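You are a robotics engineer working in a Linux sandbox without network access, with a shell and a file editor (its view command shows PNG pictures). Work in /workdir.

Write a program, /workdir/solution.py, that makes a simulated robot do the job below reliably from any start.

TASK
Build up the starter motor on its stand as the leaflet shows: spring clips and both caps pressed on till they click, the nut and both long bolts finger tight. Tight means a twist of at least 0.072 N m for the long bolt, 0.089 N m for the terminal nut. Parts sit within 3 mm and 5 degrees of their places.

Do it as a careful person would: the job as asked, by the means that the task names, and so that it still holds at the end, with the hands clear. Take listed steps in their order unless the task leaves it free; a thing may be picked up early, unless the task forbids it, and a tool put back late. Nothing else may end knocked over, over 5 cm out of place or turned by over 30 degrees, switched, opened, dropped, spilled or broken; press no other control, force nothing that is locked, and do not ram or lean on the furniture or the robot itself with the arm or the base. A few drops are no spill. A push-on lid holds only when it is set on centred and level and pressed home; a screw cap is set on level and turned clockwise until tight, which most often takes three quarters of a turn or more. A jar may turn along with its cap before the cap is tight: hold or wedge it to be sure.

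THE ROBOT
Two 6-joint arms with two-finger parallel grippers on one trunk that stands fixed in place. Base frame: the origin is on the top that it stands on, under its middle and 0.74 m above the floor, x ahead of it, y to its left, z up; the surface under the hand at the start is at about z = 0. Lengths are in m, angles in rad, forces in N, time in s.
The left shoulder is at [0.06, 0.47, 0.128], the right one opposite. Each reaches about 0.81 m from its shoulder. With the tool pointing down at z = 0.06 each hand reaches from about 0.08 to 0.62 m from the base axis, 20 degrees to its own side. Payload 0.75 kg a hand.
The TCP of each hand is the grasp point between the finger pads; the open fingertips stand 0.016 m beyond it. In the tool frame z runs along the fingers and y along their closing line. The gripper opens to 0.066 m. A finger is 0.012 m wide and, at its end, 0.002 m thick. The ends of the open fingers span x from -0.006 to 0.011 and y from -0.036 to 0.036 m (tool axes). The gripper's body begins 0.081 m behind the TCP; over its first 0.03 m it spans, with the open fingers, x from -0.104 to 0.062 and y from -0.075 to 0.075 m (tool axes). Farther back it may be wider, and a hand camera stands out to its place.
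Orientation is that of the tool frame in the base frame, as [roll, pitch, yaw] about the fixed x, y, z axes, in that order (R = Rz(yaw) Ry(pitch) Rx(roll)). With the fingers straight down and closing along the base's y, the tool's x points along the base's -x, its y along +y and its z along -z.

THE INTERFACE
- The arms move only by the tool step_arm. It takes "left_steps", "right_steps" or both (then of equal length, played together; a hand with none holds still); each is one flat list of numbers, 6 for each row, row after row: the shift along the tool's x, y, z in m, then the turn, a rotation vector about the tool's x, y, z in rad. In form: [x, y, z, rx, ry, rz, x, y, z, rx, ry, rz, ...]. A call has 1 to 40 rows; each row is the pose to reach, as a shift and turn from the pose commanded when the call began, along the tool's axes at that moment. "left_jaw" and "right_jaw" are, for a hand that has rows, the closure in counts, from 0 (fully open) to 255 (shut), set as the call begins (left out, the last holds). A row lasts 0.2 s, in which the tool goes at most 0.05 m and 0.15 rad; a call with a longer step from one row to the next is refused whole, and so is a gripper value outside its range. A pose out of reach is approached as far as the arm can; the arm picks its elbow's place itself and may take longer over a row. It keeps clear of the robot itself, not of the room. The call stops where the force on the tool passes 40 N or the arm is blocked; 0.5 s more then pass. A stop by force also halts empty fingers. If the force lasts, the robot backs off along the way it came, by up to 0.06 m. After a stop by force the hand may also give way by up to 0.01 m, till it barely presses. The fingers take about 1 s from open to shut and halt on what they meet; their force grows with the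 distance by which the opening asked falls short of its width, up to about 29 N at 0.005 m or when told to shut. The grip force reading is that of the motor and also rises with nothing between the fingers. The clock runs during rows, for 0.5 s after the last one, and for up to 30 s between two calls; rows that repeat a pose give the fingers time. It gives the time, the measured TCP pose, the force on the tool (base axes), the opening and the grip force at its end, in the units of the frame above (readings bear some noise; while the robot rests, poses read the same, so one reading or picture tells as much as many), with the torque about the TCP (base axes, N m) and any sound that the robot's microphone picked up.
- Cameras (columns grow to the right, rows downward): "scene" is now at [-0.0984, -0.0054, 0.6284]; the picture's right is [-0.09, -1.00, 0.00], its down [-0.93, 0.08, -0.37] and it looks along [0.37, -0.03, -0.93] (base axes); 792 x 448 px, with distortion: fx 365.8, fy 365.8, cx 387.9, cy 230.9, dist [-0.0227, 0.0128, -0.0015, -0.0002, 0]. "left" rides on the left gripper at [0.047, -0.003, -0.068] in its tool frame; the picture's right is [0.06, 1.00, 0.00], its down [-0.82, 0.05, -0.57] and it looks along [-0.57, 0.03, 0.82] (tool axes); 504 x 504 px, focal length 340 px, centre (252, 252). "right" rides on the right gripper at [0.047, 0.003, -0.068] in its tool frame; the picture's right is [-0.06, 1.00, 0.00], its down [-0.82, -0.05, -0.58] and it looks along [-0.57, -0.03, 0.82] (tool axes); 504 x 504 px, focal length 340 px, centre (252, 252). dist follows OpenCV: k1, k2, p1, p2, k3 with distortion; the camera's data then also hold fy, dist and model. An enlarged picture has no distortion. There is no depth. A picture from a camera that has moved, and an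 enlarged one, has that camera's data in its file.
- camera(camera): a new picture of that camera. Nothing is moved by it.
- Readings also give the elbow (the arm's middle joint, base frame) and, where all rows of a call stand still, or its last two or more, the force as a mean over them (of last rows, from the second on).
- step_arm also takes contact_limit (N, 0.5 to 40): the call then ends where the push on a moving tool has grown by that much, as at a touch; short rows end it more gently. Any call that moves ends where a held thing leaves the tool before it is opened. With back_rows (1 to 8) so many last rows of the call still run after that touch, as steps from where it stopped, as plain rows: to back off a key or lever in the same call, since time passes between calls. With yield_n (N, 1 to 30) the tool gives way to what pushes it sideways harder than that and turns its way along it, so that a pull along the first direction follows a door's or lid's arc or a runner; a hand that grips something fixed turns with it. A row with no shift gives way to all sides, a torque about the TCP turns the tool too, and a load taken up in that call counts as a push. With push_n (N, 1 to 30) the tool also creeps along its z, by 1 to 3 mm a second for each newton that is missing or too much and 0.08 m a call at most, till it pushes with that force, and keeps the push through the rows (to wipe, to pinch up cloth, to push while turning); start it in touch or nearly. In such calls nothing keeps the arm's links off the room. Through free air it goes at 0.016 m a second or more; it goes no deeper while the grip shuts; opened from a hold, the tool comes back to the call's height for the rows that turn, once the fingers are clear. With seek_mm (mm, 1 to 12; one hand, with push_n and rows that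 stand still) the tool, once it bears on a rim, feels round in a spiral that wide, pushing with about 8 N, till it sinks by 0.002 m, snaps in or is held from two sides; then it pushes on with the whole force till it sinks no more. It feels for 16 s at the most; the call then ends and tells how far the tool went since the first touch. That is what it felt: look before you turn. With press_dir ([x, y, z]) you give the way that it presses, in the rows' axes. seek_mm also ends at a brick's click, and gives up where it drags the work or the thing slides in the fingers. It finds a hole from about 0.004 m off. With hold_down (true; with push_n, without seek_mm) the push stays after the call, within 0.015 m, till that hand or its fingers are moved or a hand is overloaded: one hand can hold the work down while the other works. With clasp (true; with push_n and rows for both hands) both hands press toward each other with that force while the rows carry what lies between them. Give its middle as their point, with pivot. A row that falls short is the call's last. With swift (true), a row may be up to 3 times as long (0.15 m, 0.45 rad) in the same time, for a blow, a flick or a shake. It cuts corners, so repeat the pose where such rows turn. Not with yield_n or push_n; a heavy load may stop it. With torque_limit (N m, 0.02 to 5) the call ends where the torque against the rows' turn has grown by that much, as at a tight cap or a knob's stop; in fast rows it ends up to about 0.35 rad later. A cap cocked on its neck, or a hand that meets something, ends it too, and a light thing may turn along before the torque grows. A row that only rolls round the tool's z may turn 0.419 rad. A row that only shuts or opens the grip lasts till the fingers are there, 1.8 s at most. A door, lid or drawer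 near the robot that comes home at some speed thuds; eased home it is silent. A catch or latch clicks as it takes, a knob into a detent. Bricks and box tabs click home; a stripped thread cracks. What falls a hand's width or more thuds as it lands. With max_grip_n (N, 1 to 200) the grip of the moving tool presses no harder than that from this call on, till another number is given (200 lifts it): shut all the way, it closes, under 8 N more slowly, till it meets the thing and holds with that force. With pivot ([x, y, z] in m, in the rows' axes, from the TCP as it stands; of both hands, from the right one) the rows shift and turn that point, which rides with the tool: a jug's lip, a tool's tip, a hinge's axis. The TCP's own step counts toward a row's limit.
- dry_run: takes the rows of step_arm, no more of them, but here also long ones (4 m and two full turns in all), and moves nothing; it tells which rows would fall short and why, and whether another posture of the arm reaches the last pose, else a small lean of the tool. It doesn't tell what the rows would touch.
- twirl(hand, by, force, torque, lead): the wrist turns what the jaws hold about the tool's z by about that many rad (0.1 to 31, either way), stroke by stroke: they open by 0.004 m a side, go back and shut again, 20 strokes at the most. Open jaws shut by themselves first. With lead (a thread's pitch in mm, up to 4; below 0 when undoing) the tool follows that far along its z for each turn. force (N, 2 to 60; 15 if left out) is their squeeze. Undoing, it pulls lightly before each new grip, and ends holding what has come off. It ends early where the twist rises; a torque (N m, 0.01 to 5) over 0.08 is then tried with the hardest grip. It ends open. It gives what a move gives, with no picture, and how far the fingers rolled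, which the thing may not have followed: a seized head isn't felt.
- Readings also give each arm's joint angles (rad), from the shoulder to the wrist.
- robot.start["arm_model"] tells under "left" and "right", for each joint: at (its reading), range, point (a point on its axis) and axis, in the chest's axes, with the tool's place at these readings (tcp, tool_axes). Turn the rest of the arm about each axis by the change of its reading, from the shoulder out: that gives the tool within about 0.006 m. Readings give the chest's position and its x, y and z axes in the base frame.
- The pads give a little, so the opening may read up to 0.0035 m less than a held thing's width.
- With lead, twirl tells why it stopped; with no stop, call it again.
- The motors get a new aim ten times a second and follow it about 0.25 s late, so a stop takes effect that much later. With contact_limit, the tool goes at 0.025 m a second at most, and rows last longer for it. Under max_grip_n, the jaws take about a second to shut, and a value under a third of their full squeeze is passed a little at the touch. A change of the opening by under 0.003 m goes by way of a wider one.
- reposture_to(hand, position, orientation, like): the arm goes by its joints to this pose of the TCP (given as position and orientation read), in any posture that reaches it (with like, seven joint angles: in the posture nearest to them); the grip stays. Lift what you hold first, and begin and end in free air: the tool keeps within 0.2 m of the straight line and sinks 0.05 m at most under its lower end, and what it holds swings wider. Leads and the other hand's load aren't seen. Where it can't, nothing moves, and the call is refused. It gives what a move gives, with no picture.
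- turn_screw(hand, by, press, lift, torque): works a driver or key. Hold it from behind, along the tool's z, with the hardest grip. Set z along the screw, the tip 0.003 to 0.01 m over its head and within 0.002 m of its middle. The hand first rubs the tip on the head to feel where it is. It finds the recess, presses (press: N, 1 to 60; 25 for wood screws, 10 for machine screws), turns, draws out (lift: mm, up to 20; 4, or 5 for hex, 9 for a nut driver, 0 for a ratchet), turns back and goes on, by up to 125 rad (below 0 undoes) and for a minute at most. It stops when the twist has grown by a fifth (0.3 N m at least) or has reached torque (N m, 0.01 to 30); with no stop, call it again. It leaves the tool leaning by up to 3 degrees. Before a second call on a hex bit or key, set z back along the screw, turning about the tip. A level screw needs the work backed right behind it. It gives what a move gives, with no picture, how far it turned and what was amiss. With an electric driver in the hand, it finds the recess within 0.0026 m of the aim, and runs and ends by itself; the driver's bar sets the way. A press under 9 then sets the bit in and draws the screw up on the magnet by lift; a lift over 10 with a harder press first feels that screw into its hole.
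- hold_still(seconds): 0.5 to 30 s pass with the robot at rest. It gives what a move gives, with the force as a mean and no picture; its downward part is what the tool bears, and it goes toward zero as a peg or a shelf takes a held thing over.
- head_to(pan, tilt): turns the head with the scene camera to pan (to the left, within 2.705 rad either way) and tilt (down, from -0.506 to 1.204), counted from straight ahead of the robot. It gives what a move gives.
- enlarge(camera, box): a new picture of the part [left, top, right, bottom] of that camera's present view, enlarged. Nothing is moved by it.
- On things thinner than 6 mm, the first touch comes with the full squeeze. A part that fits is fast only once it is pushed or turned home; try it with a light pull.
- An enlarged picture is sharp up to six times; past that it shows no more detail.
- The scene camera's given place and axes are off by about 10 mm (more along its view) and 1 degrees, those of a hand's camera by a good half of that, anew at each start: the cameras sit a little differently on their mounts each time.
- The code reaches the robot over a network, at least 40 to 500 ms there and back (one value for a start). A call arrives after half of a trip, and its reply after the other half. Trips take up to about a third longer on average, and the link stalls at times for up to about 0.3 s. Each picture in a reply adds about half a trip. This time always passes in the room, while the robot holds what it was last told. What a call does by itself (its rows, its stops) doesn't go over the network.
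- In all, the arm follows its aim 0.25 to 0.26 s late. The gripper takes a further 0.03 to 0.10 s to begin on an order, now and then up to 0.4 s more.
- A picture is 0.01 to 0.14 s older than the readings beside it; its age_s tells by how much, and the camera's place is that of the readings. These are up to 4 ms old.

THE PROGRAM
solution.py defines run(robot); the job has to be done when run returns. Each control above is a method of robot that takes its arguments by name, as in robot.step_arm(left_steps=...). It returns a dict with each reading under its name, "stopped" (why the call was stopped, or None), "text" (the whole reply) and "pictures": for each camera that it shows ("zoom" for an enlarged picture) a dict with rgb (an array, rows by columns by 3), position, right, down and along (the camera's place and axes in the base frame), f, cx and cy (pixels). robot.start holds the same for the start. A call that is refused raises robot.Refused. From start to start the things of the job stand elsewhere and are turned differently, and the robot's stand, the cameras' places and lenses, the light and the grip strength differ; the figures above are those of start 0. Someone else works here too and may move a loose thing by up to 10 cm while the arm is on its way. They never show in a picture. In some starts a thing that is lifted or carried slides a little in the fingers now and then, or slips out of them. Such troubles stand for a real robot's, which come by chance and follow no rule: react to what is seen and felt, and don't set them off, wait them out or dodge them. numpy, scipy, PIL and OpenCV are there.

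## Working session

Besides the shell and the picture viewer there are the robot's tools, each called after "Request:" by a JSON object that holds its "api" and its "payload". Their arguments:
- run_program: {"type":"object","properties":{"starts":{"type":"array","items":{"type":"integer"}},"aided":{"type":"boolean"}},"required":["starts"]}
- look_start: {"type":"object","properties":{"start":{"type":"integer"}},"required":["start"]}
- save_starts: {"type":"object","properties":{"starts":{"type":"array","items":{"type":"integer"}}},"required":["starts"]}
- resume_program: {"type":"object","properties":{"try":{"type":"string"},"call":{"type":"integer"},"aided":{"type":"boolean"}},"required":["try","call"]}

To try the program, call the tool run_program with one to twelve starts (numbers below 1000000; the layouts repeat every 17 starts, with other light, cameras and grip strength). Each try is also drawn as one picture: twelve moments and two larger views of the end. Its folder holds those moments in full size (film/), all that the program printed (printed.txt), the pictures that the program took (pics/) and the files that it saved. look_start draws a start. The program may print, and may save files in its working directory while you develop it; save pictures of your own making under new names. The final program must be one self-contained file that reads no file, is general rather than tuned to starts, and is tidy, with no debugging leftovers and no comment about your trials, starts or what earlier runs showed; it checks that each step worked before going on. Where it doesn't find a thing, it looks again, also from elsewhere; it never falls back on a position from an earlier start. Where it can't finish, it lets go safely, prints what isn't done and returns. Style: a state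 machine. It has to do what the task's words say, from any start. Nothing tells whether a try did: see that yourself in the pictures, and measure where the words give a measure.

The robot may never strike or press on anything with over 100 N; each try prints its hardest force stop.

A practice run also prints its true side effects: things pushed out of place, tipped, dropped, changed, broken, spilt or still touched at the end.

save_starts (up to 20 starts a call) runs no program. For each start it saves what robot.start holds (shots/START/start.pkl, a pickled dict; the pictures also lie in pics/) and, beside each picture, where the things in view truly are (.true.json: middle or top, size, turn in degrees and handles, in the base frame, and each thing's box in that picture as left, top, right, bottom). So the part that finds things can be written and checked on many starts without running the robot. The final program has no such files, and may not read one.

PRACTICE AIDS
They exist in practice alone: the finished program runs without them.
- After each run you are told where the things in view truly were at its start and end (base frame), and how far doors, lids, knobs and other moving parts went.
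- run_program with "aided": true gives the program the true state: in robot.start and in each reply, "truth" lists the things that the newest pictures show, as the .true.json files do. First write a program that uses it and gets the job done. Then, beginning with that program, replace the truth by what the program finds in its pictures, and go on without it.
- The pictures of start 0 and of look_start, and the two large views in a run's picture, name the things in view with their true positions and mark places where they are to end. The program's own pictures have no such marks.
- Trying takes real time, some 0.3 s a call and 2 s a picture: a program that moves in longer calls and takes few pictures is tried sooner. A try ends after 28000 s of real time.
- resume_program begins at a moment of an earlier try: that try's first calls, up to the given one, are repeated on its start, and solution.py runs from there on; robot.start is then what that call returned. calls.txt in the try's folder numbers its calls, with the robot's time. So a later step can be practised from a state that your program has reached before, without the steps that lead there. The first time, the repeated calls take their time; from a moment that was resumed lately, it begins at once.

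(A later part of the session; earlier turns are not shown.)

```bash
cd /workdir && cat src/35_parts.py src/55_table.py; cat tools/fakes.sh tools/mk.py tools/dev.py
```

```text
FINGERTIPS, OPEN = 15.5, 66.0
TIP_CORNERS = np.array([(9, 0, FINGERTIPS), (-1, 0, FINGERTIPS), (-6, 0, 13)])
BODY_CORNERS = np.array([(62, 0, -70), (-113, 0, -97)])


@dataclass
class Grip:
    """A way to take a part."""
    T: np.ndarray               # the tool's pose on the part
    span: tuple                 # the least and most that the fingers may stay apart on it
    opening: float
    merit: float
    final: bool                 # whether the part can be fitted in this grip, or has to be set down and taken anew
    endwise: bool = False       # whether the fingers have to come along their own length, and not from straight above


@dataclass(frozen=True, eq=False)
class Kind:
    """What is known of a kind of part."""
    name: str
    shape: Shape
    radius: float
    height: float
    tint: tuple                 # see View.tint
    width: float                # between the fingers
    tips: float                 # height of the fingertips on it
    period: float = 0           # degrees after which it looks the same again; 0 if it is round
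    ways: tuple = ()            # the hand's turns on it in degrees, where not any will do
    length: float = 0.0         # of a square part, which can be gripped across as well
    aside: float = 0.0          # how far from its axis it is gripped
    across: float = 2.0         # where it lies across the fingers
    lean: float = 0.0           # tall parts are held aslant, or the arm could not lift them over the motor
    weight: float = 0.0         # N
    extras: tuple = ()          # blocks that stand out of its round body, see Room.put
    rests: tuple = ()           # how it may lie when it has fallen over: its tilt and its spin in degrees
    belly: tuple = ()           # the height on it at which it is pinched then, and its least and most width there

    @property
    def blocks(self):
        return ((0, 0, 0, 0, self.radius, self.height),) + self.extras

    @cached_property
    def outside(self):
        return self.shape.outside()

    def ground(self, T):
        """The spot on the table under its middle."""
        return flat(*apply(T, (0, 0, self.height / 2))[:2])

    def lie(self, tilt, spin):
        """Its pose when it lies so with its middle over the origin."""
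        T = pose(turn=(0, np.radians(tilt), 0)) @ flat(0, 0, 0, np.radians(spin))
        return flat(0, 0, -apply(T, self.outside)[:, 2].min()) @ inv(self.ground(T)) @ T

    def turns(self, step):
        """Standing poses, step degrees apart, that cover all its looks."""
        return turns(range(0, self.period or 1, step))

    @property
    def spins(self):
        """The turns to try where its round body would fit at any."""
        return turns(range(-20, 21, 5) if self is cover else (0,))

    def lies(self, step):
        """For each way that it may stand or lie, poses over the origin that cover all its looks."""
        yield self.turns(step)
        for tilt, spin in self.rests:
            for first, last in ((0, 180), (180, 360)) if tilt < 180 else ((0, self.period or 1),):
                yield [turn @ self.lie(tilt, spin) for turn in turns(np.arange(first, last, min(step, 400 / self.height)))]

    def reversed(self, T):
        return T @ pose((0, 0, self.height - 0.3), (0, np.pi, 0))

    def like(self, T, other):
        """Of the poses in which it looks as at T, the one nearest to the other."""
        if self is housing and T[:3, 2] @ other[:3, 2] < 0:
            T = self.reversed(T)
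        spin = yaw_of(inv(T) @ other)
        return T @ flat(0, 0, 0, spin - wrap(spin, np.radians(self.period)) if self.period else spin)

    def grips(self, T, awkward):
        """The handy or the awkward ways to take it as it stands or lies at T."""
        if tilt_of(T) > 0.6:
            return list(self.pinches(T)) if self.belly and not awkward else []
        ways = [(turn, (self.width,) * 2) for turn in self.ways or range(0, 360, 30)]
        if self.length:
            ways += [(turn, (self.length,) * 2) for turn in (90, 270)]
            ways += [(turn, sorted((self.width, self.length))) for turn in range(0, 360, 15) if turn % 90 and awkward]
        leans = (0,) if self.lean else (0, -0.2, 0.2, -0.4, 0.4, -0.6, 0.6, -0.8)[:8 if awkward else 5]
        shifts = (0, 5, -5) if awkward and self.radius < 15 and not self.lean else (0,)
        grips = []
        for lean, shift, (turn, span) in product(leans, shifts, ways):
            U = upright(0, self.aside, 0, 0, self.lean + lean) @ pose((-self.across - shift, 0, -FINGERTIPS))
            U = flat(0, 0, self.tips - apply(U, TIP_CORNERS)[:, 2].min(), np.radians(turn)) @ U
            width = np.abs(U[:2, 1]) @ (self.length, self.width) if self.length else self.width
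            merit = -10 * abs(lean) - 3 * (span[0] != span[1]) - abs(shift)
            final = abs(lean) < 0.5 and not shift and not (self.length and (lean or turn % 180))
            grips += [Grip(U, span, min(round(width + spare), OPEN), merit + min(spare, 20) / 5, final)
                      for spare in (20, 10, 60)[2 * bool(shift):2 + awkward]]
        return grips

    def pinches(self, T):
        """The ways to take it when it has fallen over; the better it can be stood up from one, the more its merit."""
        height, *span = self.belly
        along = T[:, 2] if tilt_of(T) < 2.8 else T[:, 0]
        for turn in np.radians((0, 180) if tilt_of(T) < 2.8 else range(0, 360, 90 if self.length else 60)):
            for lean in np.arange(-0.85, 0.7, 0.1):
                U = upright(*apply(T, (0, 0, height)), np.arctan2(along[1], along[0]) + turn, lean) @ pose((-1, self.aside, -9.5))
                lift = max(0, 2.0 - apply(U, TIP_CORNERS)[:, 2].min())
                U = inv(T) @ flat(0, 0, lift) @ U
                cost = 40 * abs(rotvec(U @ inv(upright(0, 0, 0, 0, self.lean)))[1]) if self.lean else self.landing(inv(U))[0]
                for spare in (20, 10):
                    merit = spare / 5 - cost / 8 - lift / 4 - abs(lean)
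                    yield Grip(U, span, min(span[1] + spare, OPEN), merit, bool(self.lean), bool(self.aside))

    def landing(self, hold):
        """How far from upright it comes to rest at best, set down out of this hold; and the tool's pose for that."""
        ranked, rests = [], np.array([tilt for tilt, _ in self.rests] + [0] * (not self.lean))
        for lean in np.arange(-0.9, 0.8, 0.02):
            T = upright(0, 0, 0, 0, lean)
            low, tilt = apply(T @ hold, self.outside)[:, 2].min(), np.degrees(tilt_of(T @ hold))
            drop = max(0, low + 0.5 - apply(T, TIP_CORNERS)[:, 2].min())
            T = flat(0, 0, drop - low) @ inv(self.ground(T @ hold)) @ T
            tight = max(0, 12 - apply(T, BODY_CORNERS)[:, 2].min())
            ranked.append(((rests + 0.3 * (rests - tilt) ** 2).min() + 3 * drop + 0.5 * tight ** 2, T))
        return min(ranked, key=lambda one: one[0])


HEXAGON, FACETS = tuple(range(0, 360, 60)), tuple(np.arange(0, 360, 22.5))
pinion = Kind("drive pinion", PINION, 20, 43, (0.25, -0.15, -0.55), 20, 32,
              rests=((66, 0), (90, 0), (126, 0), (180, 0)), belly=(23, 40, 40))
plate = Kind("centre plate", PLATE, 31.5, 10, (0.21, 0.13, -0.25), 21, 10.2, extras=((0, 0, 0, 0, 10.5, 19),))
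housing = Kind("field housing", HOUSING, 35, 64, (0.1, 0.07, -0.8), 9.8, 28, aside=30.5, weight=4,
               rests=((90, 0),), belly=(56, 3, 9))
armature = Kind("armature", ARMATURE, 5, 178, (0.2, 0.05, -0.3), 24.7, 139, lean=-0.28, weight=4,
                extras=((0, 0, 0, 0, 24.5, 128), (0, 0, 0, 0, 12.5, 156)), rests=((90, 0), (78, 0)), belly=(143, 24.7, 24.7))
holder = Kind("brush holder", HOLDER, 35, 16, (0.37, -0.11, -0.64), 57, 10, 360, (45, 135, 225, 315),
              extras=((0, 0, 43, 0, 8, 8), (0, -45, 0, 17, 9, 8)))
nut = Kind("terminal nut", NUT, 8, 16, (0.29, -0.22, -0.38), 13, 5, 60, HEXAGON, across=1.0,
           rests=((94, 30), (180, 0)), belly=(9, 13, 15))
brush = Kind("brush", BRUSH, 7, 16, (0.36, -0.02, -0.55), 8, 10.5, 180, (0, 180), 11.7, across=0.0,
             rests=((90, 0), (90, 90), (180, 0)), belly=(10, 8, 11.7))
clip = Kind("spring clip", CLIP, 10, 24, (-0.02, 0.27, -0.4), 16.3, 10, 180, (0, 180), 11.9, across=1.0,
            rests=((90, 0), (90, 90), (180, 0)), belly=(13, 11.9, 16.3))
collar = Kind("thrust collar", COLLAR, 9.5, 7, (0.31, -0.23, -0.1), 19, 2)
cover = Kind("end cover", COVER, 35.5, 32, (0.21, 0.13, -0.2), 22, 33.2, 180, FACETS,
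             extras=((0, 0, 43, 0, 7.5, 32), (0, 0, 0, 0, 11, 46)))
bolt = Kind("long bolt", BOLT, 6.5, 117, (0.2, -0.15, -0.2), 10, 110.5, 60, HEXAGON, lean=-0.28,
            rests=((88, 0),), belly=(113, 10, 12.5))
red_cap = Kind("red cap", RED_CAP, 7.5, 17, (0.98, 0.04, -0.57), 15, 8, rests=((90, 0), (180, 0)), belly=(9.5, 15, 15))
grey_cap = Kind("grey cap", GREY_CAP, 13.5, 11, (0.18, 0.14, 0.0), 26.8, 3.5, rests=((90, 0), (180, 0)), belly=(6, 26.8, 26.8))
RACK_HOLES = ((armature, (3, 39.7, 4), 0.25), (bolt, (2, -16.2, 4), 0.45), (bolt, (2, -56.2, 4), 0.45))    # with the least score


@dataclass(frozen=True, eq=False)
class Step:
    """One part of the leaflet and how it goes on."""
    kind: Kind
    on: Kind                    # the part that gives it its place; None for the stand
    seat: tuple                 # x, y, z and yaw on that part
    entry: float                # how far above its seat it may first touch
    aims: tuple = ()            # the ways that the hand may face there in degrees, where not any will do
    proud: float = 0.0          # how far above its seat it rests before it is pressed or screwed home
    drop: float = 2.2           # from how far above that it finds its way alone
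    click: bool = False
    torque: float = 0.0         # N m that count as tight
    pitch: float = 0.0


def in_boxes(kind, radius, entry, **more):
    """One step for each brush box; the hand looks inward, or the shaft would hide the box."""
    return [Step(kind, holder, (radius * np.cos(a), radius * np.sin(a), 8, a), entry, (np.degrees(a) + 180,), **more)
            for a in BOX_TURNS]


STEPS = [
    Step(pinion, None, (0, 0, 34, 0), 48),
    Step(plate, None, (0, 0, 77.6, 0), 5),
    Step(housing, None, (0, 0, 81.6, 0), 16, (-60, 0, 60)),
    Step(armature, None, (0, 0, 12.2, 0), 133),
    Step(holder, None, (0, 0, 140.8, 0), 51),
    Step(nut, None, (*BIG_STUD, 147.4, 0), 15, proud=5, torque=0.089, pitch=0.9),
    *in_boxes(brush, 20.1, 8.5, drop=4.5),
    *in_boxes(clip, 21.3, 17, proud=3.5, click=True),
    Step(collar, armature, (0, 0, 156.7, 0), 22, (0, -90, 180, 90), drop=4),
    Step(cover, holder, (0, 0, 8.3, 0), 42),
    *(Step(bolt, cover, (*at, -75.2, 0), 108, proud=5.2, torque=0.072, pitch=0.8) for at in EARS),
    Step(red_cap, None, (*SMALL_STUD, 141.3, 0), 10, proud=3.5, click=True),
    Step(grey_cap, cover, (0, 0, 36.2, 0), 10, proud=3, click=True),
]


# ---------------------------------------------------------------- what lies where

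@dataclass(eq=False)
class Part:
    kind: Kind
    T: np.ndarray


def apart(part, other):
    """Below 0 where two sightings lie too near each other to be two things."""
    distance = np.linalg.norm((part.kind.ground(part.T) - other.kind.ground(other.T))[:2, 3])
    return distance - part.kind.radius - 0.3 * other.kind.radius


class Table:
    """Keeps track of the stand, of the parts on it and of the loose ones."""

    def __init__(self, robot):
        self.robot, self.room = robot, Room()
        self.stand, self.rack, self.fitted, self.loose = None, None, {}, []
        self.refuted = []           # sightings that a closer look did not bear out
        self.correction, self.eye = np.eye(4), None
        self.clicks = 0             # heard since the last part was fitted, less those that came undone
        self.room.put("table", np.eye(4), [(0, 0, 900, 900, 0, 0)])
        self.room.put("wall", np.eye(4), [(0, 856, 900, 200, 0, 900)])
        self.room.put("pole", np.eye(4), [(0, 0, 0, 0, 50, 47), (0, 0, 27, 27, 8, 64), (0, 0, 0, 0, 33, 100), (0, 0, 23, 23, 0, 120),
                                          *((0.36 * (150 - z), 0, 0, 0, 23, z) for z in range(150, 600, 30))])
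        for side, y in (("left", 470), ("right", -470)):
            self.room.put(side, flat(60, y), [(0, 0, 0, 0, 66, 80), (0, 0, 0, 0, 42, 430), (-120, 0, 40, 40, 15, 80)])
            for turn in range(4):
                self.room.put((side, "plate", turn), flat(60, y, 0, turn * np.pi / 4), [(0, 0, 102, 42, 0, 10)])

    def put(self, part, T):
        part.T, kind = T, part.kind
        if tilt_of(T) < 0.6:
            self.room.put(part, flat(*T[:3, 3], yaw_of(T)), kind.blocks)
        else:
            half, top = kind.height / 2 * np.sin(tilt_of(T)), apply(T, kind.outside)[:, 2].max()
            self.room.put(part, kind.ground(T) @ flat(0, 0, 0, np.arctan2(T[1, 2], T[0, 2])), [(0, 0, half, 0, kind.radius, top)])

    def forget(self, part):
        self.room.things.pop(part, None)
        self.loose = [other for other in self.loose if other is not part]

    def base_of(self, step):
        """The fitted part that gives this step's part its place."""
        return next((part for part in self.fitted.values() if part.kind is step.on), None)

    def seat(self, step):
        base = self.base_of(step).T if step.on else self.stand
        return flat(*base[:3, 3], yaw_of(base)) @ flat(*step.seat)

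    def screens(self, part, but=None):
        """The things near a part that may hide some of it."""
        things = [(other.kind.shape, other.T) for other in [*self.loose, *self.fitted.values()] if other not in (part, but)]
        things += [(STAND, self.stand), (RACK, self.rack)]
        return [(shape, T, -0.2) for shape, T in things if np.linalg.norm((T - part.T)[:2, 3]) < 130]

    def motor(self):
        """The stand with all that is fitted to it, as one shape in the stand's frame."""
        shape = Shape()
        shape.add(STAND, np.eye(4))
        for part in self.fitted.values():
            shape.add(part.kind.shape, inv(self.stand) @ part.T)
        return shape

    def overview(self):
        """The whole picture of the head's camera, and enlarged ones of the table's left and right half."""
        views = [View(self.robot.camera(camera="scene")["pictures"]["scene"])]
        for xs, ys in (((-70, 470), (-100, 430)), ((-70, 480), (100, -440))):
            corners = views[0].project([(x, y, 0) for x in xs for y in ys])
            box = np.clip([corners.min(0), corners.max(0)], 0, views[0].size).astype(int)
            views.append(View(self.robot.enlarge(camera="scene", box=box.ravel().tolist())["pictures"]["zoom"]))
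        for view in views:
            view.T = self.correction @ view.T
        self.eye = views[0].T[:3, 3]
        return views

    def correct(self, views, T):
        self.correction = T @ self.correction
        for view in views:
            view.T = T @ view.T

    def find_stand(self, views):
        """Finds the stand, and by it and the robot's own feet how the head's camera truly sits."""
        fits = []
        for at in patches(views[0], (0.61, 0.1, -0.43), 70, 4)[:2]:
            for guess in (flat(at[0] + 10, at[1] + 20, z) for z in (-39, -13, 13, 39)):
                cov = carried(spread(10, 10, 18, 1, 1, 1), inv(guess) @ views[0].T) + spread(18, 18, 0.1, 0.01, 0.01, 4)
                fit = locate(views[1:], STAND, guess, cov, ways=turns(range(-21, 22, 3)))
                fits.append(refine(views[1:], STAND, fit.T, fit.T, cov, reaches=(3, 2, 1.5)))
        fit = max(fits, key=lambda fit: fit.score, default=None)
        if fit is None or fit.score < 0.45:
            raise Trouble("the stand is not to be seen")
        stand = flat(*fit.T[:2, 3], 0, yaw_of(fit.T))
        self.correct(views, stand @ inv(fit.T))
        feet = locate(views[1:], FEET, np.eye(4), spread(18, 18, 1, 0.2, 0.2, 1.2), ways=turns(range(-4, 5)), tries=8)
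        if feet.score < 0.3:
            raise Trouble("the robot's feet are not to be seen")
        shift = inv(flat(*feet.T[:2, 3], 0, yaw_of(feet.T)))
        self.correct(views, shift)
        self.stand = shift @ stand
        self.room.put("stand", self.stand, [(0, -20, 70, 95, 0, 10), (-4, 0, 41, 37, 9, 58), (0, 0, 0, 0, 37, 81.5),
                                            (0, 0, 43, 0, 7.5, 81.5), (0, -71.2, 0, 0, 22, 141), (0, -45, 0, 10, 20, 81),
                                            (*BIG_STUD, 0, 0, 4, 162), (*SMALL_STUD, 0, 0, 4, 151)])

    def find_leaflet(self, view):
        """The leaflet is white and leans back from its lower edge."""
        red, blue, light = view.tint.transpose(2, 0, 1)
        white = ((light > -0.05) & (red > 0.1) & (red < 0.3) & (blue > -0.05)).astype(np.uint8)
        _, labels, stats, middles = cv2.connectedComponentsWithStats(white)
        for n in np.argsort(-stats[1:, cv2.CC_STAT_AREA])[:4] + 1:
            x, y, _ = view.on_level(middles[n], 100)
            if x > 300 and abs(y) < 350:
                columns = np.flatnonzero((labels == n).any(0))
                lowest = len(labels) - 1 - (labels == n)[::-1].argmax(0)[columns]
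                slope, row = siegelslopes(lowest, columns)
                along = columns[np.abs(row + slope * columns - lowest) < 2.5]
                a, b = (view.on_level((column, row + slope * column), 0) for column in along[[0, -1]])
                T = flat(*(a + b)[:2] / 2, 0, np.arctan2(b[0] - a[0], a[1] - b[1]))
                half = np.linalg.norm(b - a) / 2 + 5
                self.room.put("leaflet", T, [(0.58 * z + 60, 0, 65, half, 0, z + 10) for z in range(0, 300, 20)])
                return

    def find_rack(self, view):
        """Finds the wooden rack that holds the armature and the bolts."""
        self.room.things.pop("rack", None)
        fits = [locate([view], RACK, flat(*at[:2]), spread(15, 15, 1, 0.3, 0.3, 8), ways=turns(range(-90, 90, 6)))
                for at in patches(view, (0.4, -0.12, -0.5), 45, 40)[:3]]
        fit = max(fits, key=lambda fit: fit.score, default=None)
        if fit is None or fit.score < 0.25:
            raise Trouble("the rack is not to be seen")
        self.rack = flat(*fit.T[:2, 3], 0, wrap(yaw_of(fit.T), np.pi))
        self.room.put("rack", self.rack, [(0, 0, 32, 75, 0, 54)])

    def find_in_rack(self, view, wanted):
        self.find_rack(view)
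        for kind, at, least in RACK_HOLES:
            if kind in wanted:
                hole = self.rack @ flat(*at)
                fit = locate([view], kind.shape, hole, spread(1.5, 1.5, 1, 0.5, 0.5, 10), [(RACK, self.rack, 0)], kind.turns(15), tries=6)
                if fit.score > least:
                    self.add(kind, fit.T, wanted)

    def add(self, kind, T, wanted):
        self.loose.append(Part(kind, T))
        self.put(self.loose[-1], T)
        wanted.remove(kind)

    def sightings(self, view, kind, count, fallen):
        """Where parts of this kind seem to stand, or to lie, in one view, each with how well it fits."""
        found, lies = [], list(kind.lies(10))[bool(kind.lean):None if fallen else 1]
        places = [at for at in patches(view, kind.tint, kind.radius, kind.radius if fallen else 0.6 * kind.height)[:80]
                  if not self.room.screens(at, view.T[:3, 3])]
        for at in places[:count + 4] if lies else ():
            off = 2 + (max(kind.radius, kind.height / 2) if fallen else kind.radius) / 4
            fits = [locate([view], kind.shape, flat(*at[:2]), spread(off, off, 1, 0.4, 0.4, 10), ways=ways, tries=4) for ways in lies]
            for fit in fits:
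                share, tint = silhouette(view, kind.shape, fit.T)
                merit = fit.score + share - 0.4 * np.linalg.norm((tint - kind.tint) / (0.3, 0.2, 1.5))
                merit -= 0.2 * sum(part.kind is kind and apart(part, Part(kind, fit.T)) < 0 for part in self.refuted)
                if fit.score > 0.35 and share > 0.5 and merit > 0.9:
                    standing = flat(*fit.T[:2, 3], 0, yaw_of(fit.T))
                    found.append(((merit - 0.9) * (1 - 0.1 * tilt_of(fit.T)), Part(kind, fit.T if tilt_of(fit.T) > 0.6 else standing)))
        return found

    def find_loose(self, views, wanted, fallen):
        """Finds the wanted parts, the large ones first, and strikes them from that list."""
        for large in (True, False):
            kinds = [kind for kind in wanted if (kind.radius >= 20) == large]
            found = [one for view in views for kind in set(kinds) for one in self.sightings(view, kind, kinds.count(kind), kind is fallen)]
            found.sort(key=lambda one: -one[0])
            merits, parts = np.zeros((len(kinds), len(found))), {}
            for merit, part in found:
                if self.room.gap(part.kind.ground(part.T)[None, :3, 3] + (0, 0, 3), ("table",)) > 0.3 * part.kind.radius:
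                    place = next(n for n, (_, other) in enumerate(found) if apart(other, part) < 0)
                    if parts.setdefault((part.kind, place), part) is part:
                        merits[[kind is part.kind for kind in kinds], place] = merit
            for n, place in zip(*linear_sum_assignment(merits, maximize=True)):
                if merits[n, place]:
                    self.add(kinds[n], parts[kinds[n], place].T, wanted)

    def survey(self, wanted, fallen=None):
        """Looks over the table anew for the wanted kinds, one of which may have fallen over. Parts that are hidden now are kept."""
        views, wanted = self.overview(), list(wanted)
        if self.stand is None:
            self.find_stand(views)
        known = self.loose
        for part in known:
            self.forget(part)
        self.find_leaflet(views[0])
        self.find_in_rack(views[2], wanted)
        self.find_loose(views[1:], wanted, fallen)
        for part in known:
            if part.kind in wanted and all(np.linalg.norm((part.T - other.T)[:3, 3]) > 10 for other in self.loose):
                self.add(part.kind, part.T, wanted)

    def free_places(self, side):
        """Places on one side of the table in plain view of the head, the roomiest first."""
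        places = [np.array([x, side * y, 0.0]) for x in range(20, 340, 20) for y in range(140, 340, 20)]
        shown = [at for at in places if not self.room.screens(at + (0, 0, 5), self.eye)]
        return sorted(shown, key=lambda at: 0.03 * np.hypot(at[0] - 150, at[1] - side * 230) - self.room.gap(at[None], ("table",)))
#!/bin/bash
cd /workdir; printf "%s\n" "$@" | xargs -P2 -I{} sh -c 'python tools/fake.py {} > /tmp/f{}.txt 2>&1'
for n in "$@"; do echo "$n: $(tail -n 2 /tmp/f$n.txt | paste -sd' ')"; grep -h "CHOOSE\|grips\|trouble" /tmp/fake$n/note.txt | cut -c1-100 | paste -sd' ' | sed 's/[0-9]* \[/\n[/g' | grep -v "grips 1[23]\.[0-9] [a-z]* [0-9.]* [0-9.]* True $" | grep grips\\\|trouble; done
"""mk.py [--stop N] [--resume rundir call] [--extra file]: development build"""
import sys,glob,pickle,base64
a=sys.argv[1:]; src=''.join(open(f).read() for f in sorted(glob.glob('/workdir/src/[1-6]*.py')))+open('/workdir/tools/dev.py').read()
if '--stop' in a: src+=f"STOP=lambda job,state: len(STEPS)-len(job.todo)>={a[a.index('--stop')+1]}\n"
for i in [i for i,x in enumerate(a) if x=='--resume']:
    d,n=a[i+1:][:2]; d=glob.glob(f'/workdir/runs/{d}*')[0]; ck=pickle.load(open(d+'/ck.pkl','rb')); st,k,b=ck[int(n)]
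    e=[e for e in pickle.load(open(d+'/log.pkl','rb')) if e['n']<=int(n) and 'left_position' in e['reply']][-1]['reply']
    src+=f"RESUME.append(({n},{st!r},{base64.b64encode(b)!r},{list(e['left_position'])+list(e['right_position'])}))\n"; print(d,n,st,k)
if '--extra' in a: src+=open(a[a.index('--extra')+1]).read()
open('/workdir/solution.py','w').write(src)


# ---------------------------------------------------------------- development only
import pickle, time, traceback, io, base64, zlib
np.set_printoptions(precision=1,suppress=True,linewidth=200)
LOG=[]; FITS=[]; SERVO=[]; CK={}; NOTE=open('note.txt','w'); CTX={'job':None,'t':0}
NAMES={id(v):k for k,v in list(globals().items()) if isinstance(v,(Shape,Kind))}
def note(*a):
    print(LOG[-1]['n'] if LOG else 0,*a,file=NOTE); NOTE.flush()
def tw(T):
    t=twist(T); return np.r_[t[:3],np.degrees(t[3:])].round(2)
class Rec:
    def __init__(s,robot,n=0): s.r=robot; s.start=robot.start; s.n=n; s.Refused=robot.Refused; s.keep('start',{},robot.start)
    def keep(s,name,k,r):
        e={a:b for a,b in r.items() if a not in('pictures','arm_model')}
        e['pictures']={c:{a:b for a,b in p.items() if a!='rgb'} for c,p in r.get('pictures',{}).items()}
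        CTX['t']=r.get('time_s',CTX['t'])
        if 'truth' in r: CTX['truth']=r['truth']
        LOG.append(dict(n=s.n,call=name,args=dict(k),reply=e,wall=time.time()))
    def __getattr__(s,name):
        def f(**k):
            s.n+=1
            r=getattr(s.r,name)(**k); s.keep(name,k,r)
            if r.get('stopped'): note('STOPPED',name,r['stopped'])
            odd=[l for l in r.get('text','').splitlines() if not l.startswith(('stopped','left_','right_','time_s','chest','head pan','left joints','right joints','stops so','every row','taken'))]
            if odd and name not in('camera','enlarge','dry_run'): note('  said:',' | '.join(odd)[:400])
            return r
        return f
def fmt(x):
    if isinstance(x,np.ndarray): return str(tw(x) if x.shape==(4,4) else x)
    if isinstance(x,(float,np.floating)): return f'{x:.1f}'
    if isinstance(x,list): return str([getattr(k,'name',k) for k in x])
    return str(x)
def truth_of(job,T):
    """nearest true thing, in the stand's frame of this run"""
    if not CTX.get('truth'): return ''
    W=job.table.stand@inv(flat(185.5,5))
    t=min(CTX['truth'],key=lambda t:np.linalg.norm(apply(W,(t['centre'][0]*1e3,t['centre'][1]*1e3,t['foot_top_z'][0]*1e3))-T[:3,3]))
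    return f"TRUE {t['name'][-8:]} {np.array(t['centre'][:2])*1e3-(185.5,5)} z{[round(1e3*z) for z in t['foot_top_z']]} yaw {t['yaw']} tilt {t['tilt']}"
def log(what,who,*a):
    if what in('sight','held','fingers'):
        view,shape,fit,others=a; nm=NAMES.get(id(shape),'fingers' if what=='fingers' else 'motor')
        FITS.append(dict(n=LOG[-1]['n'],what=what,name=nm,cam=view.T.copy(),shape=shape if nm in('motor','fingers') else None,fit=dict(fit.__dict__),others=[(NAMES.get(id(o),who.width),U,g) for o,U,g in others]))
        if FITS[-1]['shape'] is not None: FITS[-1]['shape']=dict(shape.__dict__)
        d=inv(fit.prior)@fit.T
        note('   ',what,nm,round(fit.score,2),fit.count,tw(d),'±',np.sqrt(np.diag(fit.doubt))[:5]*[1,1,1,57,57] if fit.doubt is not None else '')
    elif what=='lies':
        view,kind,fits=a; note('    lies',*[f"{round(np.degrees(tilt_of(f.T)))}/{round(np.degrees(np.arctan2(f.T[1,2],f.T[0,2])))}:{f.score:.2f}x{f.count}" for f in fits])
    elif what=='follow':
        start,path,push,rest,moved=a; SERVO.append(dict(n=LOG[-1]['n'],side=who.side,start=start,path=np.array(path),push=push,rest=rest,moved=moved,heading=who.heading.copy(),q=who.q.copy(),qc=who.solve(who.command,who.q),load=who.loads(who.q),part=who.part.kind.name if who.part else None,rise=who.chain(who.q)[2][2],trim=who.trim.copy()))
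    elif what=='verify':
        seat,T,seen=a; S=who.table.stand
        note(' ',what,'felt',tw(inv(flat(*seat[:3,3]))@T@inv(flat(0,0,0,yaw_of(seat)))),'seen',None if seen is None else tw(inv(flat(*seat[:3,3]))@seen@inv(flat(0,0,0,yaw_of(seat)))),truth_of(who,T))
    elif what=='part':
        note(' ',what,tw(inv(a[0])@a[1]),(inv(who.table.stand)@a[1])[:3,3],round(np.degrees(yaw_of(a[1]))),truth_of(who,a[1]))
    else: note(' ',what,*map(fmt,a))
class Pk(pickle.Pickler):
    def persistent_id(s,o):
        if isinstance(o,Rec): return ('robot',0)
        if isinstance(o,type) and globals().get(o.__name__) is o: return ('name',o.__name__)
        if isinstance(o,(Kind,Shape)) and id(o) in NAMES: return ('name',NAMES[id(o)])
        if isinstance(o,Step): return ('step',STEPS.index(o))
def checkpoint(job,state):
    b=io.BytesIO(); Pk(b).dump(job); CK[job.robot.n]=(state.__name__,len(STEPS)-len(job.todo),zlib.compress(b.getvalue()))
    note(f"[{CTX['t']:.0f}s]",state.__name__.upper(),job.todo[0].kind.name if job.todo and state.__name__=='choose' else '')
    if STOP(job,state.__name__): raise SystemExit
    if state.__name__=='choose': save()
def save(): pickle.dump(LOG,open('log.pkl','wb')); pickle.dump(SERVO,open('servo.pkl','wb')); pickle.dump(FITS,open('fits.pkl','wb')); pickle.dump(CK,open('ck.pkl','wb'))
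def restore(blob,robot):
    class Un(pickle.Unpickler):
        def persistent_load(s,p): return robot if p[0]=='robot' else STEPS[p[1]] if p[0]=='step' else globals()[p[1]]
    return Un(io.BytesIO(zlib.decompress(blob))).load()
def run(robot):
    try:
        if RESUME:
            here=robot.start if 'left_position' in robot.start else robot.hold_still(seconds=0.5); off=here is not robot.start
            n,state,blob,_=min(RESUME,key=lambda r:np.linalg.norm(np.r_[here['left_position'],here['right_position']]-r[3])); n+=off; job=restore(base64.b64decode(blob),Rec(robot,n)); HOOK(job); job.run(getattr(job,state))
        else:
            job=Job(Rec(robot)); HOOK(job); job.run(job.prepare)
    except SystemExit: pass
    except Exception: note(traceback.format_exc()); print(traceback.format_exc()[-600:])
    finally: save()
RESUME=[]
STOP=lambda job,state: False
HOOK=lambda job: None
```

```bash
cd /workdir && sed -n 296,340p src/50_arm.py; bash tools/fakes.sh 2 5
```

```text
            levels = [self.tool[2, 3], self.tool_at(end)[2, 3]]
        tightest = min(gap(self.q), gap(end), 0) - 5
        for margin, detour in ((12, False), (12, True), (5, False), (5, True), (0, False), (tightest, False)):
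            for height in [min(levels)] + list(np.arange(max(levels), 400, 20)):
                up, down = self.raised(self.q, height), self.raised(end, height, 24)
                stops = [(up or [self.q])[-1], (down or [end])[-1]]
                if detour:
                    middle = self.reach(upright(200, np.sign(self.pivots[0, 1]) * 230, np.clip(height, 150, 300)))
                    stops[1:1] = [np.r_[middle[:5], stop[5]] for stop in stops]
                across = [q for a, b in zip(stops, stops[1:]) for q in self.swing(a, b)]
                finer = [(a + b) / 2 for a, b in zip(stops[:1] + across, across)]
                if all(gap(q) > margin for q in stops[:1] + across + finer):
                    return up + across + (down[-2::-1] + [0.3 * down[0] + 0.7 * end, end] if down else [])
        raise Trouble(f"the {self.side} hand finds no clear way")

    def follow(self, path, rest=1, jaw=None, push=None, **options):
        """Leads each joint along the path by what it trails. With a push (N) it is to touch something."""
        start = last = self.q
        commands = []
        for q in path:
            moving = np.abs(q - last) > 0.0007
            self.heading = np.where(moving, np.sign(q - last), self.heading)
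            last = np.where(moving, q, last)
            commands.append(self.chain(q + self.lag(q, self.heading))[0])
        if push:
            commands += [self.chain(q + self.lag(q, self.heading, force))[0] for force in np.linspace(0, push, int(push / 3) + 2)[1:]]
        self.send(commands + commands[-1:] * rest, jaw, **options)
        log("follow", self, start, path, push, rest, last != start)
        if push is None and rest:
            self.learn_lag(path[-1], last != start)

    def move(self, *goals, pace=40.0, **options):
        """Goes through the true poses in straight lines."""
        path = self.line(goals, pace)
        if max(abs(q[1] - self.q[1]) for q in path) < 0.01:
            self.heading[1], path = 0, [self.without_shoulder(q) for q in path]
        self.follow(path, **options)

    def without_shoulder(self, q):
        """The shoulder sticks most, so the other joints stand in for a small turn of it, at the cost of a slight lean."""
        T, _, J = self.chain(q + self._slack(q, self.x))
        J = np.vstack([J[:3] + np.cross(J[3:].T, T[:3, :3] @ self.foot).T, 20 * J[3:]])
        turn = self.q[1] - q[1]
        return q + np.insert(np.linalg.lstsq(np.delete(J, 1, 1), -J[:, 1] * turn, rcond=None)[0], 1, turn)

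2: The motor is built up. 581 calls 77 s
[843s] CHOOSE red cap 544   grips 11.5 right 11.5 35 True 
5: The motor is built up. 530 calls 61 s
[221s] CHOOSE terminal nut 155   grips 5.9 right 22.9 33 True 
[369s] CHOOSE brush 235   grips 11.2 right 0.0 28 True 
[396s] CHOOSE brush 253   grips 1.4 right 0.0 28 True 
[586s] CHOOSE end cover 372   grips 11.5 left 11.5 42 True 
```

```bash
cd /workdir && cat tools/ck.py tools/n.sh; ls tools; ls runs | tail -12; tools/n.sh 030_start79 495 530
```

```text
"""load a checkpoint offline"""
import sys,os; sys.path.insert(0,'/workdir/tools')
from lib import *
import io,zlib
def job_at(run,n):
    d=glob.glob(f'/workdir/runs/{run}*')[0]; st,k,b=pickle.load(open(d+'/ck.pkl','rb'))[n]
    class Un(pickle.Unpickler):
        def persistent_load(s,p): return None if p[0]=='robot' else STEPS[p[1]] if p[0]=='step' else globals()[p[1]]
    return Un(io.BytesIO(zlib.decompress(b))).load()
#!/bin/bash
# n.sh run [from] [to]: the gist of a run's notes
awk -v a=${2:-0} -v b=${3:-99999} '!($1 ~ /^[0-9]+$/) || ($1>=a && $1<=b)' /workdir/runs/$1*/note.txt | grep -v "sight motor\|sight HOLDER\|sight ARMA\|sight COVER\| guard \| grip [0-9-]\|GRASP\|BRING\|RELEASE\|VERIFY\|BOOK\|INSERT\|ALIGN\|APPROACH\|BACK_OFF\|  said" | sed 's/ ±.*//; s/  */ /g; s/\[ /[/g; s/ *$//' | cut -c1-150 | awk '{n=$1; if(n==p){$1=""; printf " |%s",$0} else printf "\n%s",$0; p=n} END{print ""}'
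ba.py
build.sh
calls.py
ck.py
data.py
dev.py
dev0.py
dim_armature.pkl
dim_bolt.pkl
dim_brush.pkl
dim_cap.pkl
dim_clip.pkl
dim_collar.pkl
dim_cover.pkl
dim_holder.pkl
dim_housing.pkl
dim_nut.pkl
dim_pinion.pkl
dim_plate.pkl
dim_rack.pkl
dim_red.pkl
fake.py
fakes.sh
fing_set.py
fing_try.py
fitpart.py
held_ev.py
held_set.py
held_try.py
kin.py
lagfit.py
lib.py
lies_fit.py
lies_set.py
mk.py
models.py
mont.py
n.sh
parts.py
pp.py
rec.py
rows.py
servo.py
show.py
sub.py
surv.py
surv_off.py
tips.py
x_tip.py
x_tipr.py
029_start52
029_start63
029_start64
029_start67
030_start67
030_start70
030_start71
030_start73
030_start75
030_start77
030_start78
030_start79

495 stage 5.8 [-0.2 -0.5 3. ]
496 stage 0.0 [-0.9 0.3 0.4]
500 sight COLLAR 0.57 128 [-0.2 0.6 1.2 -1. -0.1 0. ] | verify felt [1. -0.3 -0.3 0.1 -0.1 -30.1] seen [-0.2 0.4 0.6 -0.8 -0.4 -30.1] | [795s] CHOOSE end cover | [795s] EXAMINE | [795s] PLAN
501 grips 13.1 left 0.0 42 True
503 part [-0.5 0.7 0.1 -0. 0. -0.1] [-136.1 291.8 0.1] -180
506 lowered [-0.8 -1. 0.8]
507 grasped 19.9
508 [813s] SIZE_UP
509 held COVER 0.59 439 [0.2 0.8 0.1 0.3 0.1 0.3] | hold 0.6 [0.2 0.8 0.1 0.3 0. 0.2]
511 held COVER 0.58 438 [0.1 0.1 0.1 0.1 -0.1 0.2] | hold 0.7 [0. 0.1 0. 0. -0. 0.1] | align [0.1 -0.5 -1.9] [-0.1 -0.1 -0.1]
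513 entry [0.1 0.3 2.7]
514 stage 37.5 [-0.5 -0.6 1. ]
515 stage 31.2 [0.9 0.2 1. ]
516 stage 25.0 [0. -0. 0.5]
517 stage 18.8 [-0.8 0. 0.9]
518 stage 12.5 [0.4 0.3 0.9]
519 stage 6.2 [-1.2 -0.5 1.5]
520 stage 0.0 [-1.3 0.5 -1. ]
524 verify felt [1.6 -0.4 0.9 0.3 0.5 -180. ] seen [-0. -0.1 0.4 -0.6 -0.4 -179.1] | [834s] CHOOSE long bolt
525 [838s] EXAMINE | [838s] PLAN
526 grips 13.5 right 16.0 30 True
528 sight BOLT 0.62 153 [0.6 -1.1 0.2 -0.2 -0.2 -11.7] | part [0.9 -0.9 0.1 -0.1 -0.2 8.3] [76. -355.2 3.8] 63
```

```bash
cd /workdir && cat tools/lib.py | head -60; cat tools/held_try.py; cat tools/data.py; grep -n "^50[0-9]\|^51[01]\|^524" runs/030_start79/note.txt | cut -c1-200
```

```text
"""offline access to the sources"""
import glob,sys
sys.path.insert(0,'/workdir/tools')
from data import *
for _f in sorted(glob.glob('/workdir/src/[0-6]*.py')):
    exec(compile(open(_f).read(),_f,'exec'))
def overlay(view,items,sc=1,crop=None,label=None):
    im=cv2.resize(view.rgb[:,:,::-1],None,fx=sc,fy=sc,interpolation=cv2.INTER_CUBIC).copy()
    cols=[(0,255,255),(255,0,255),(255,255,0),(0,255,0),(0,128,255)]
    allp=[]
    for k,it in enumerate(items):
        sh,T=it[:2]; t=Trace(view,sh,T,it[2] if len(it)>2 else ())
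        for p in t.pixels:
            q=(p+0.5)*sc-0.5; x,y=int(round(q[0])),int(round(q[1])); im[y:y+1+(sc>1.9),x:x+1+(sc>1.9)]=cols[k%5]
        allp.append(t.pixels)
    if crop is not None:
        c=(np.vstack(allp[:1]).mean(0)*sc).astype(int) if len(allp[0]) else np.array(im.shape[1::-1])//2
        x=int(np.clip(c[0]-crop//2,0,max(0,im.shape[1]-crop))); y=int(np.clip(c[1]-crop//2,0,max(0,im.shape[0]-crop))); im=im[y:y+crop,x:x+crop].copy()
    if label: cv2.putText(im,str(label),(3,14),0,0.45,(255,255,255),1)
    return im
def sheet(ims,cols,out='/tmp/a.png'):
    h=max(i.shape[0] for i in ims); w=max(i.shape[1] for i in ims); rows=(len(ims)+cols-1)//cols
    W=np.zeros((h*rows,w*cols,3),np.uint8)
    for k,i in enumerate(ims): W[(k//cols)*h:(k//cols)*h+i.shape[0],(k%cols)*w:(k%cols)*w+i.shape[1]]=i
    cv2.imwrite(out,W)
def tw(T): 
    t=twist(T); return np.r_[t[:3],np.degrees(t[3:])].round(2)
import sys; sys.path.insert(0,'/workdir/tools')
from lib import *
S=pickle.load(open('/tmp/held.pkl','rb'))
KIND={k.shape:k for k in (pinion,plate,housing,armature,holder,nut,brush,clip,collar,cover,bolt,red_cap,grey_cap)}
def old(h,view,kind):
    pinch = inv(h['gripped']) @ pose((kind.across, 0, FINGERTIPS - 2))
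    firm, slid = carried(spread(1, 0.7, 1, 0.7, 1, 0.8), pinch), carried(spread(2.5, 0.8, 2.5, 2.5, 6, 2), pinch)
    swings = [(0, angle, 0) for angle in (-0.3, -0.15, 0.15, 0.3)] + [(angle, 0, 0) for angle in (-0.2, -0.1, 0.1, 0.2) if kind.aside]
    others = [(fingers(h['width']), np.eye(4), 0.6)]
    fits = [locate([view], kind.shape, h['hold'], cov, others) for cov in (firm, slid)]
    fits.append(locate([view], kind.shape, h['gripped'], slid, others, [pinch @ pose(turn=turn) @ inv(pinch) for turn in swings]))
    fit = fits[np.argmax([fit.score for fit in fits] - np.array([0, 0.04, 0.08]))]
    if fit.score<0.3: return
    shift = twist(inv(h['gripped']) @ fit.seen)
    odd = shift @ np.linalg.solve(firm + fit.doubt, shift)
    h['hold']=blend(h['gripped'], firm if odd < 25 else slid, fit.seen, fit.doubt)
def new(h,view,kind,K=3,MARGIN=1.0,ODD=20,Q=400,A=120):
    pinch = inv(h['hold']) @ pose((kind.across, 0, FINGERTIPS - 2))
    a=min(5,A/kind.height); slid = carried(spread(1.5,0.6,2.5,a/2,a,2), pinch)
    first=h.get('doubt') is None
    doubt = carried(spread(1, 0.7, 1, 0.7, 1, 0.8), pinch) if first else h['doubt']+slid/Q
    swings = [(0, angle, 0) for angle in (-0.3,-0.15,0.15,0.3)] + [(angle, 0, 0) for angle in (-0.2, -0.1, 0.1, 0.2) if kind.aside]
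    others = [(fingers(h['width']), np.eye(4), 0.6)]
    fits=[locate([view], kind.shape, h['hold'], cov, others) for cov in (doubt+slid/25,slid)]
    fits.append(locate([view], kind.shape, h['hold'], slid, others, [pinch @ pose(turn=turn) @ inv(pinch) for turn in swings]))
    k=np.argmax([f.score-i*MARGIN/np.sqrt(fits[0].count+1) for i,f in enumerate(fits)]); fit=fits[k]
    h['note']='/'.join(f'{f.score:.2f}' for f in fits)+f'x{fits[0].count}:{k}'
    if fit.score<0.3: return
    D=fit.doubt*(1 if first else K)
    shift = twist(inv(h['hold']) @ fit.seen)
    if shift @ np.linalg.solve(doubt + D, shift)>ODD: doubt=slid; h['note']+='O'
    h['hold']=blend(h['hold'], doubt, fit.seen, D); h['doubt']=doubt-doubt@np.linalg.solve(doubt+D,doubt)
def tips(sp,bolt_n=0):
    CLIP.spacing=sp
    for x in (-5.95,5.95):
        for side in (1,-1): CLIP.line((x,7*side,0),(x,8*side,0))
    if bolt_n:
        BOLT.spacing=14.5/bolt_n; BOLT.ring(2.3,0.5)
    return new
from functools import partial as P_
if __name__=='__main__':
    half=int(sys.argv[1]); fn=eval(sys.argv[2]); R=[]
    for s in S[half::2]:
        P=[p for p in s['pics'] if not p['touched']]; kind=KIND[globals()[s['name']]]
        if len(P)<2 or kind.radius>99: continue
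        V=[View(pic(p['e']),p['cam']) for p in P]; h=dict(gripped=s['gripped'],hold=s['gripped'],width=P[0]['width']); fn(h,V[0],kind); ref=h['hold']; row=[]
        pinch=pose((kind.across,0,FINGERTIPS-2))
        for D in (np.eye(4),pose((0,0,-2)),pose((1.8,0,0)),pinch@pose(turn=(0,0.14,0))@inv(pinch),pinch@pose(turn=(0,-0.14,0))@inv(pinch)):
            g=dict(h,hold=D@ref,gripped=D@h['gripped']); notes=[]
            for v in V[1:]: fn(g,v,kind); notes.append(g.get('note',''))
            row.append(((g['hold']-ref)[:3,3],notes))
        R.append((s['run'],P[0]['n'],s['name'],row))
    pickle.dump(R,open(f'/tmp/ht{half}.pkl','wb'))
import pickle,glob,json,os,numpy as np,cv2
np.set_printoptions(precision=4,suppress=True,linewidth=200)
def rundir(n): return glob.glob(f'/workdir/runs/{int(n):03d}_*')[0]
def load(n):
    """list of log entries; entries with a picture get 'file','num','cam'"""
    d=n if isinstance(n,str) else rundir(n)
    L=pickle.load(open(d+'/log.pkl','rb'))
    fs=sorted([f for f in glob.glob(d+'/pics/*.png') if not os.path.basename(f).startswith('000')],key=lambda f:int(os.path.basename(f).split('_')[0]))
    E=[e for e in L if e['call'] in('camera','enlarge')]
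    if len(E)!=len(fs): print('mismatch',len(E),len(fs))
    for e,f in zip(E[::-1],fs[::-1]):
        e['file']=f; e['num']=int(os.path.basename(f).split('_')[0]); e['cam']=e['args']['camera']
    return L
def pic(e):
    p=dict(list(e['reply']['pictures'].values())[0]); p['rgb']=cv2.imread(e['file'])[:,:,::-1].copy(); return p
651:500     sight motor 0.53 1704 [ 0.   0.6 -0.3  0.1 -0.1  0. ] ± [0.3 0.3 0.3 0.1 0.1]
652:500     sight COLLAR 0.57 128 [-0.2  0.6  1.2 -1.  -0.1  0. ] ± [0.1 0.5 1.1 0.9 1. ]
653:500   verify felt [  1.   -0.3  -0.3   0.1  -0.1 -30.1] seen [ -0.2   0.4   0.6  -0.8  -0.4 -30.1] 
654:500 [795s] BOOK 
655:500 [795s] CHOOSE end cover
656:500 [795s] EXAMINE 
657:500 [795s] PLAN 
658:501   guard every row is in reach
659:501   grips 13.1 left 0.0 42 True
660:501 [795s] APPROACH 
661:503     sight COVER 0.65 526 [-0.5  0.7  0.5 -0.   0.1 -0.1] ± [0.1 0.2 0.3 0.2 0.2]
662:503   part [-0.5  0.7  0.1 -0.   0.  -0.1] [-136.1  291.8    0.1] -180 
663:503 [805s] GRASP 
664:506   lowered [-0.8 -1.   0.8]
665:507   grasped 19.9
666:508 [813s] SIZE_UP 
667:509     held COVER 0.59 439 [0.2 0.8 0.1 0.3 0.1 0.3] ± [0.1 0.1 0.2 0.2 0.2]
668:509   hold 0.6 [0.2 0.8 0.1 0.3 0.  0.2]
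669:509 [813s] BRING 
670:510 [818s] ALIGN 
671:511     held COVER 0.58 438 [ 0.1  0.1  0.1  0.1 -0.1  0.2] ± [0.1 0.1 0.2 0.2 0.2]
672:511   hold 0.7 [ 0.   0.1  0.   0.  -0.   0.1]
673:511     sight motor 0.69 242 [ 0.1  0.2 -0.1  0.1 -0.1  0.1] ± [0.1 0.1 0.5 0.1 0.1]
674:511     sight HOLDER 0.84 53 [-0.3 -0.1 -0.6  0.   0.1 -0. ] ± [0.6 0.5 3.9 3.4 4.6]
675:511   align [ 0.1 -0.5 -1.9] [-0.1 -0.1 -0.1]
676:511 [818s] INSERT 
687:524     sight motor 0.71 288 [ 0.1  0.3 -0.3 -0.1 -0.   0.1] ± [0.1 0.1 0.3 0.1 0.1]
688:524     sight COVER 0.56 480 [ 0.   0.1  0.4  0.3 -0.4  0.9] ± [0.1 0.2 0.3 0.2 0.2]
689:524   verify felt [   1.6   -0.4    0.9    0.3    0.5 -180. ] seen [  -0.    -0.1    0.4   -0.6   -0.4 -179.1] 
690:524 [834s] BOOK 
691:524 [834s] CHOOSE long bolt
```

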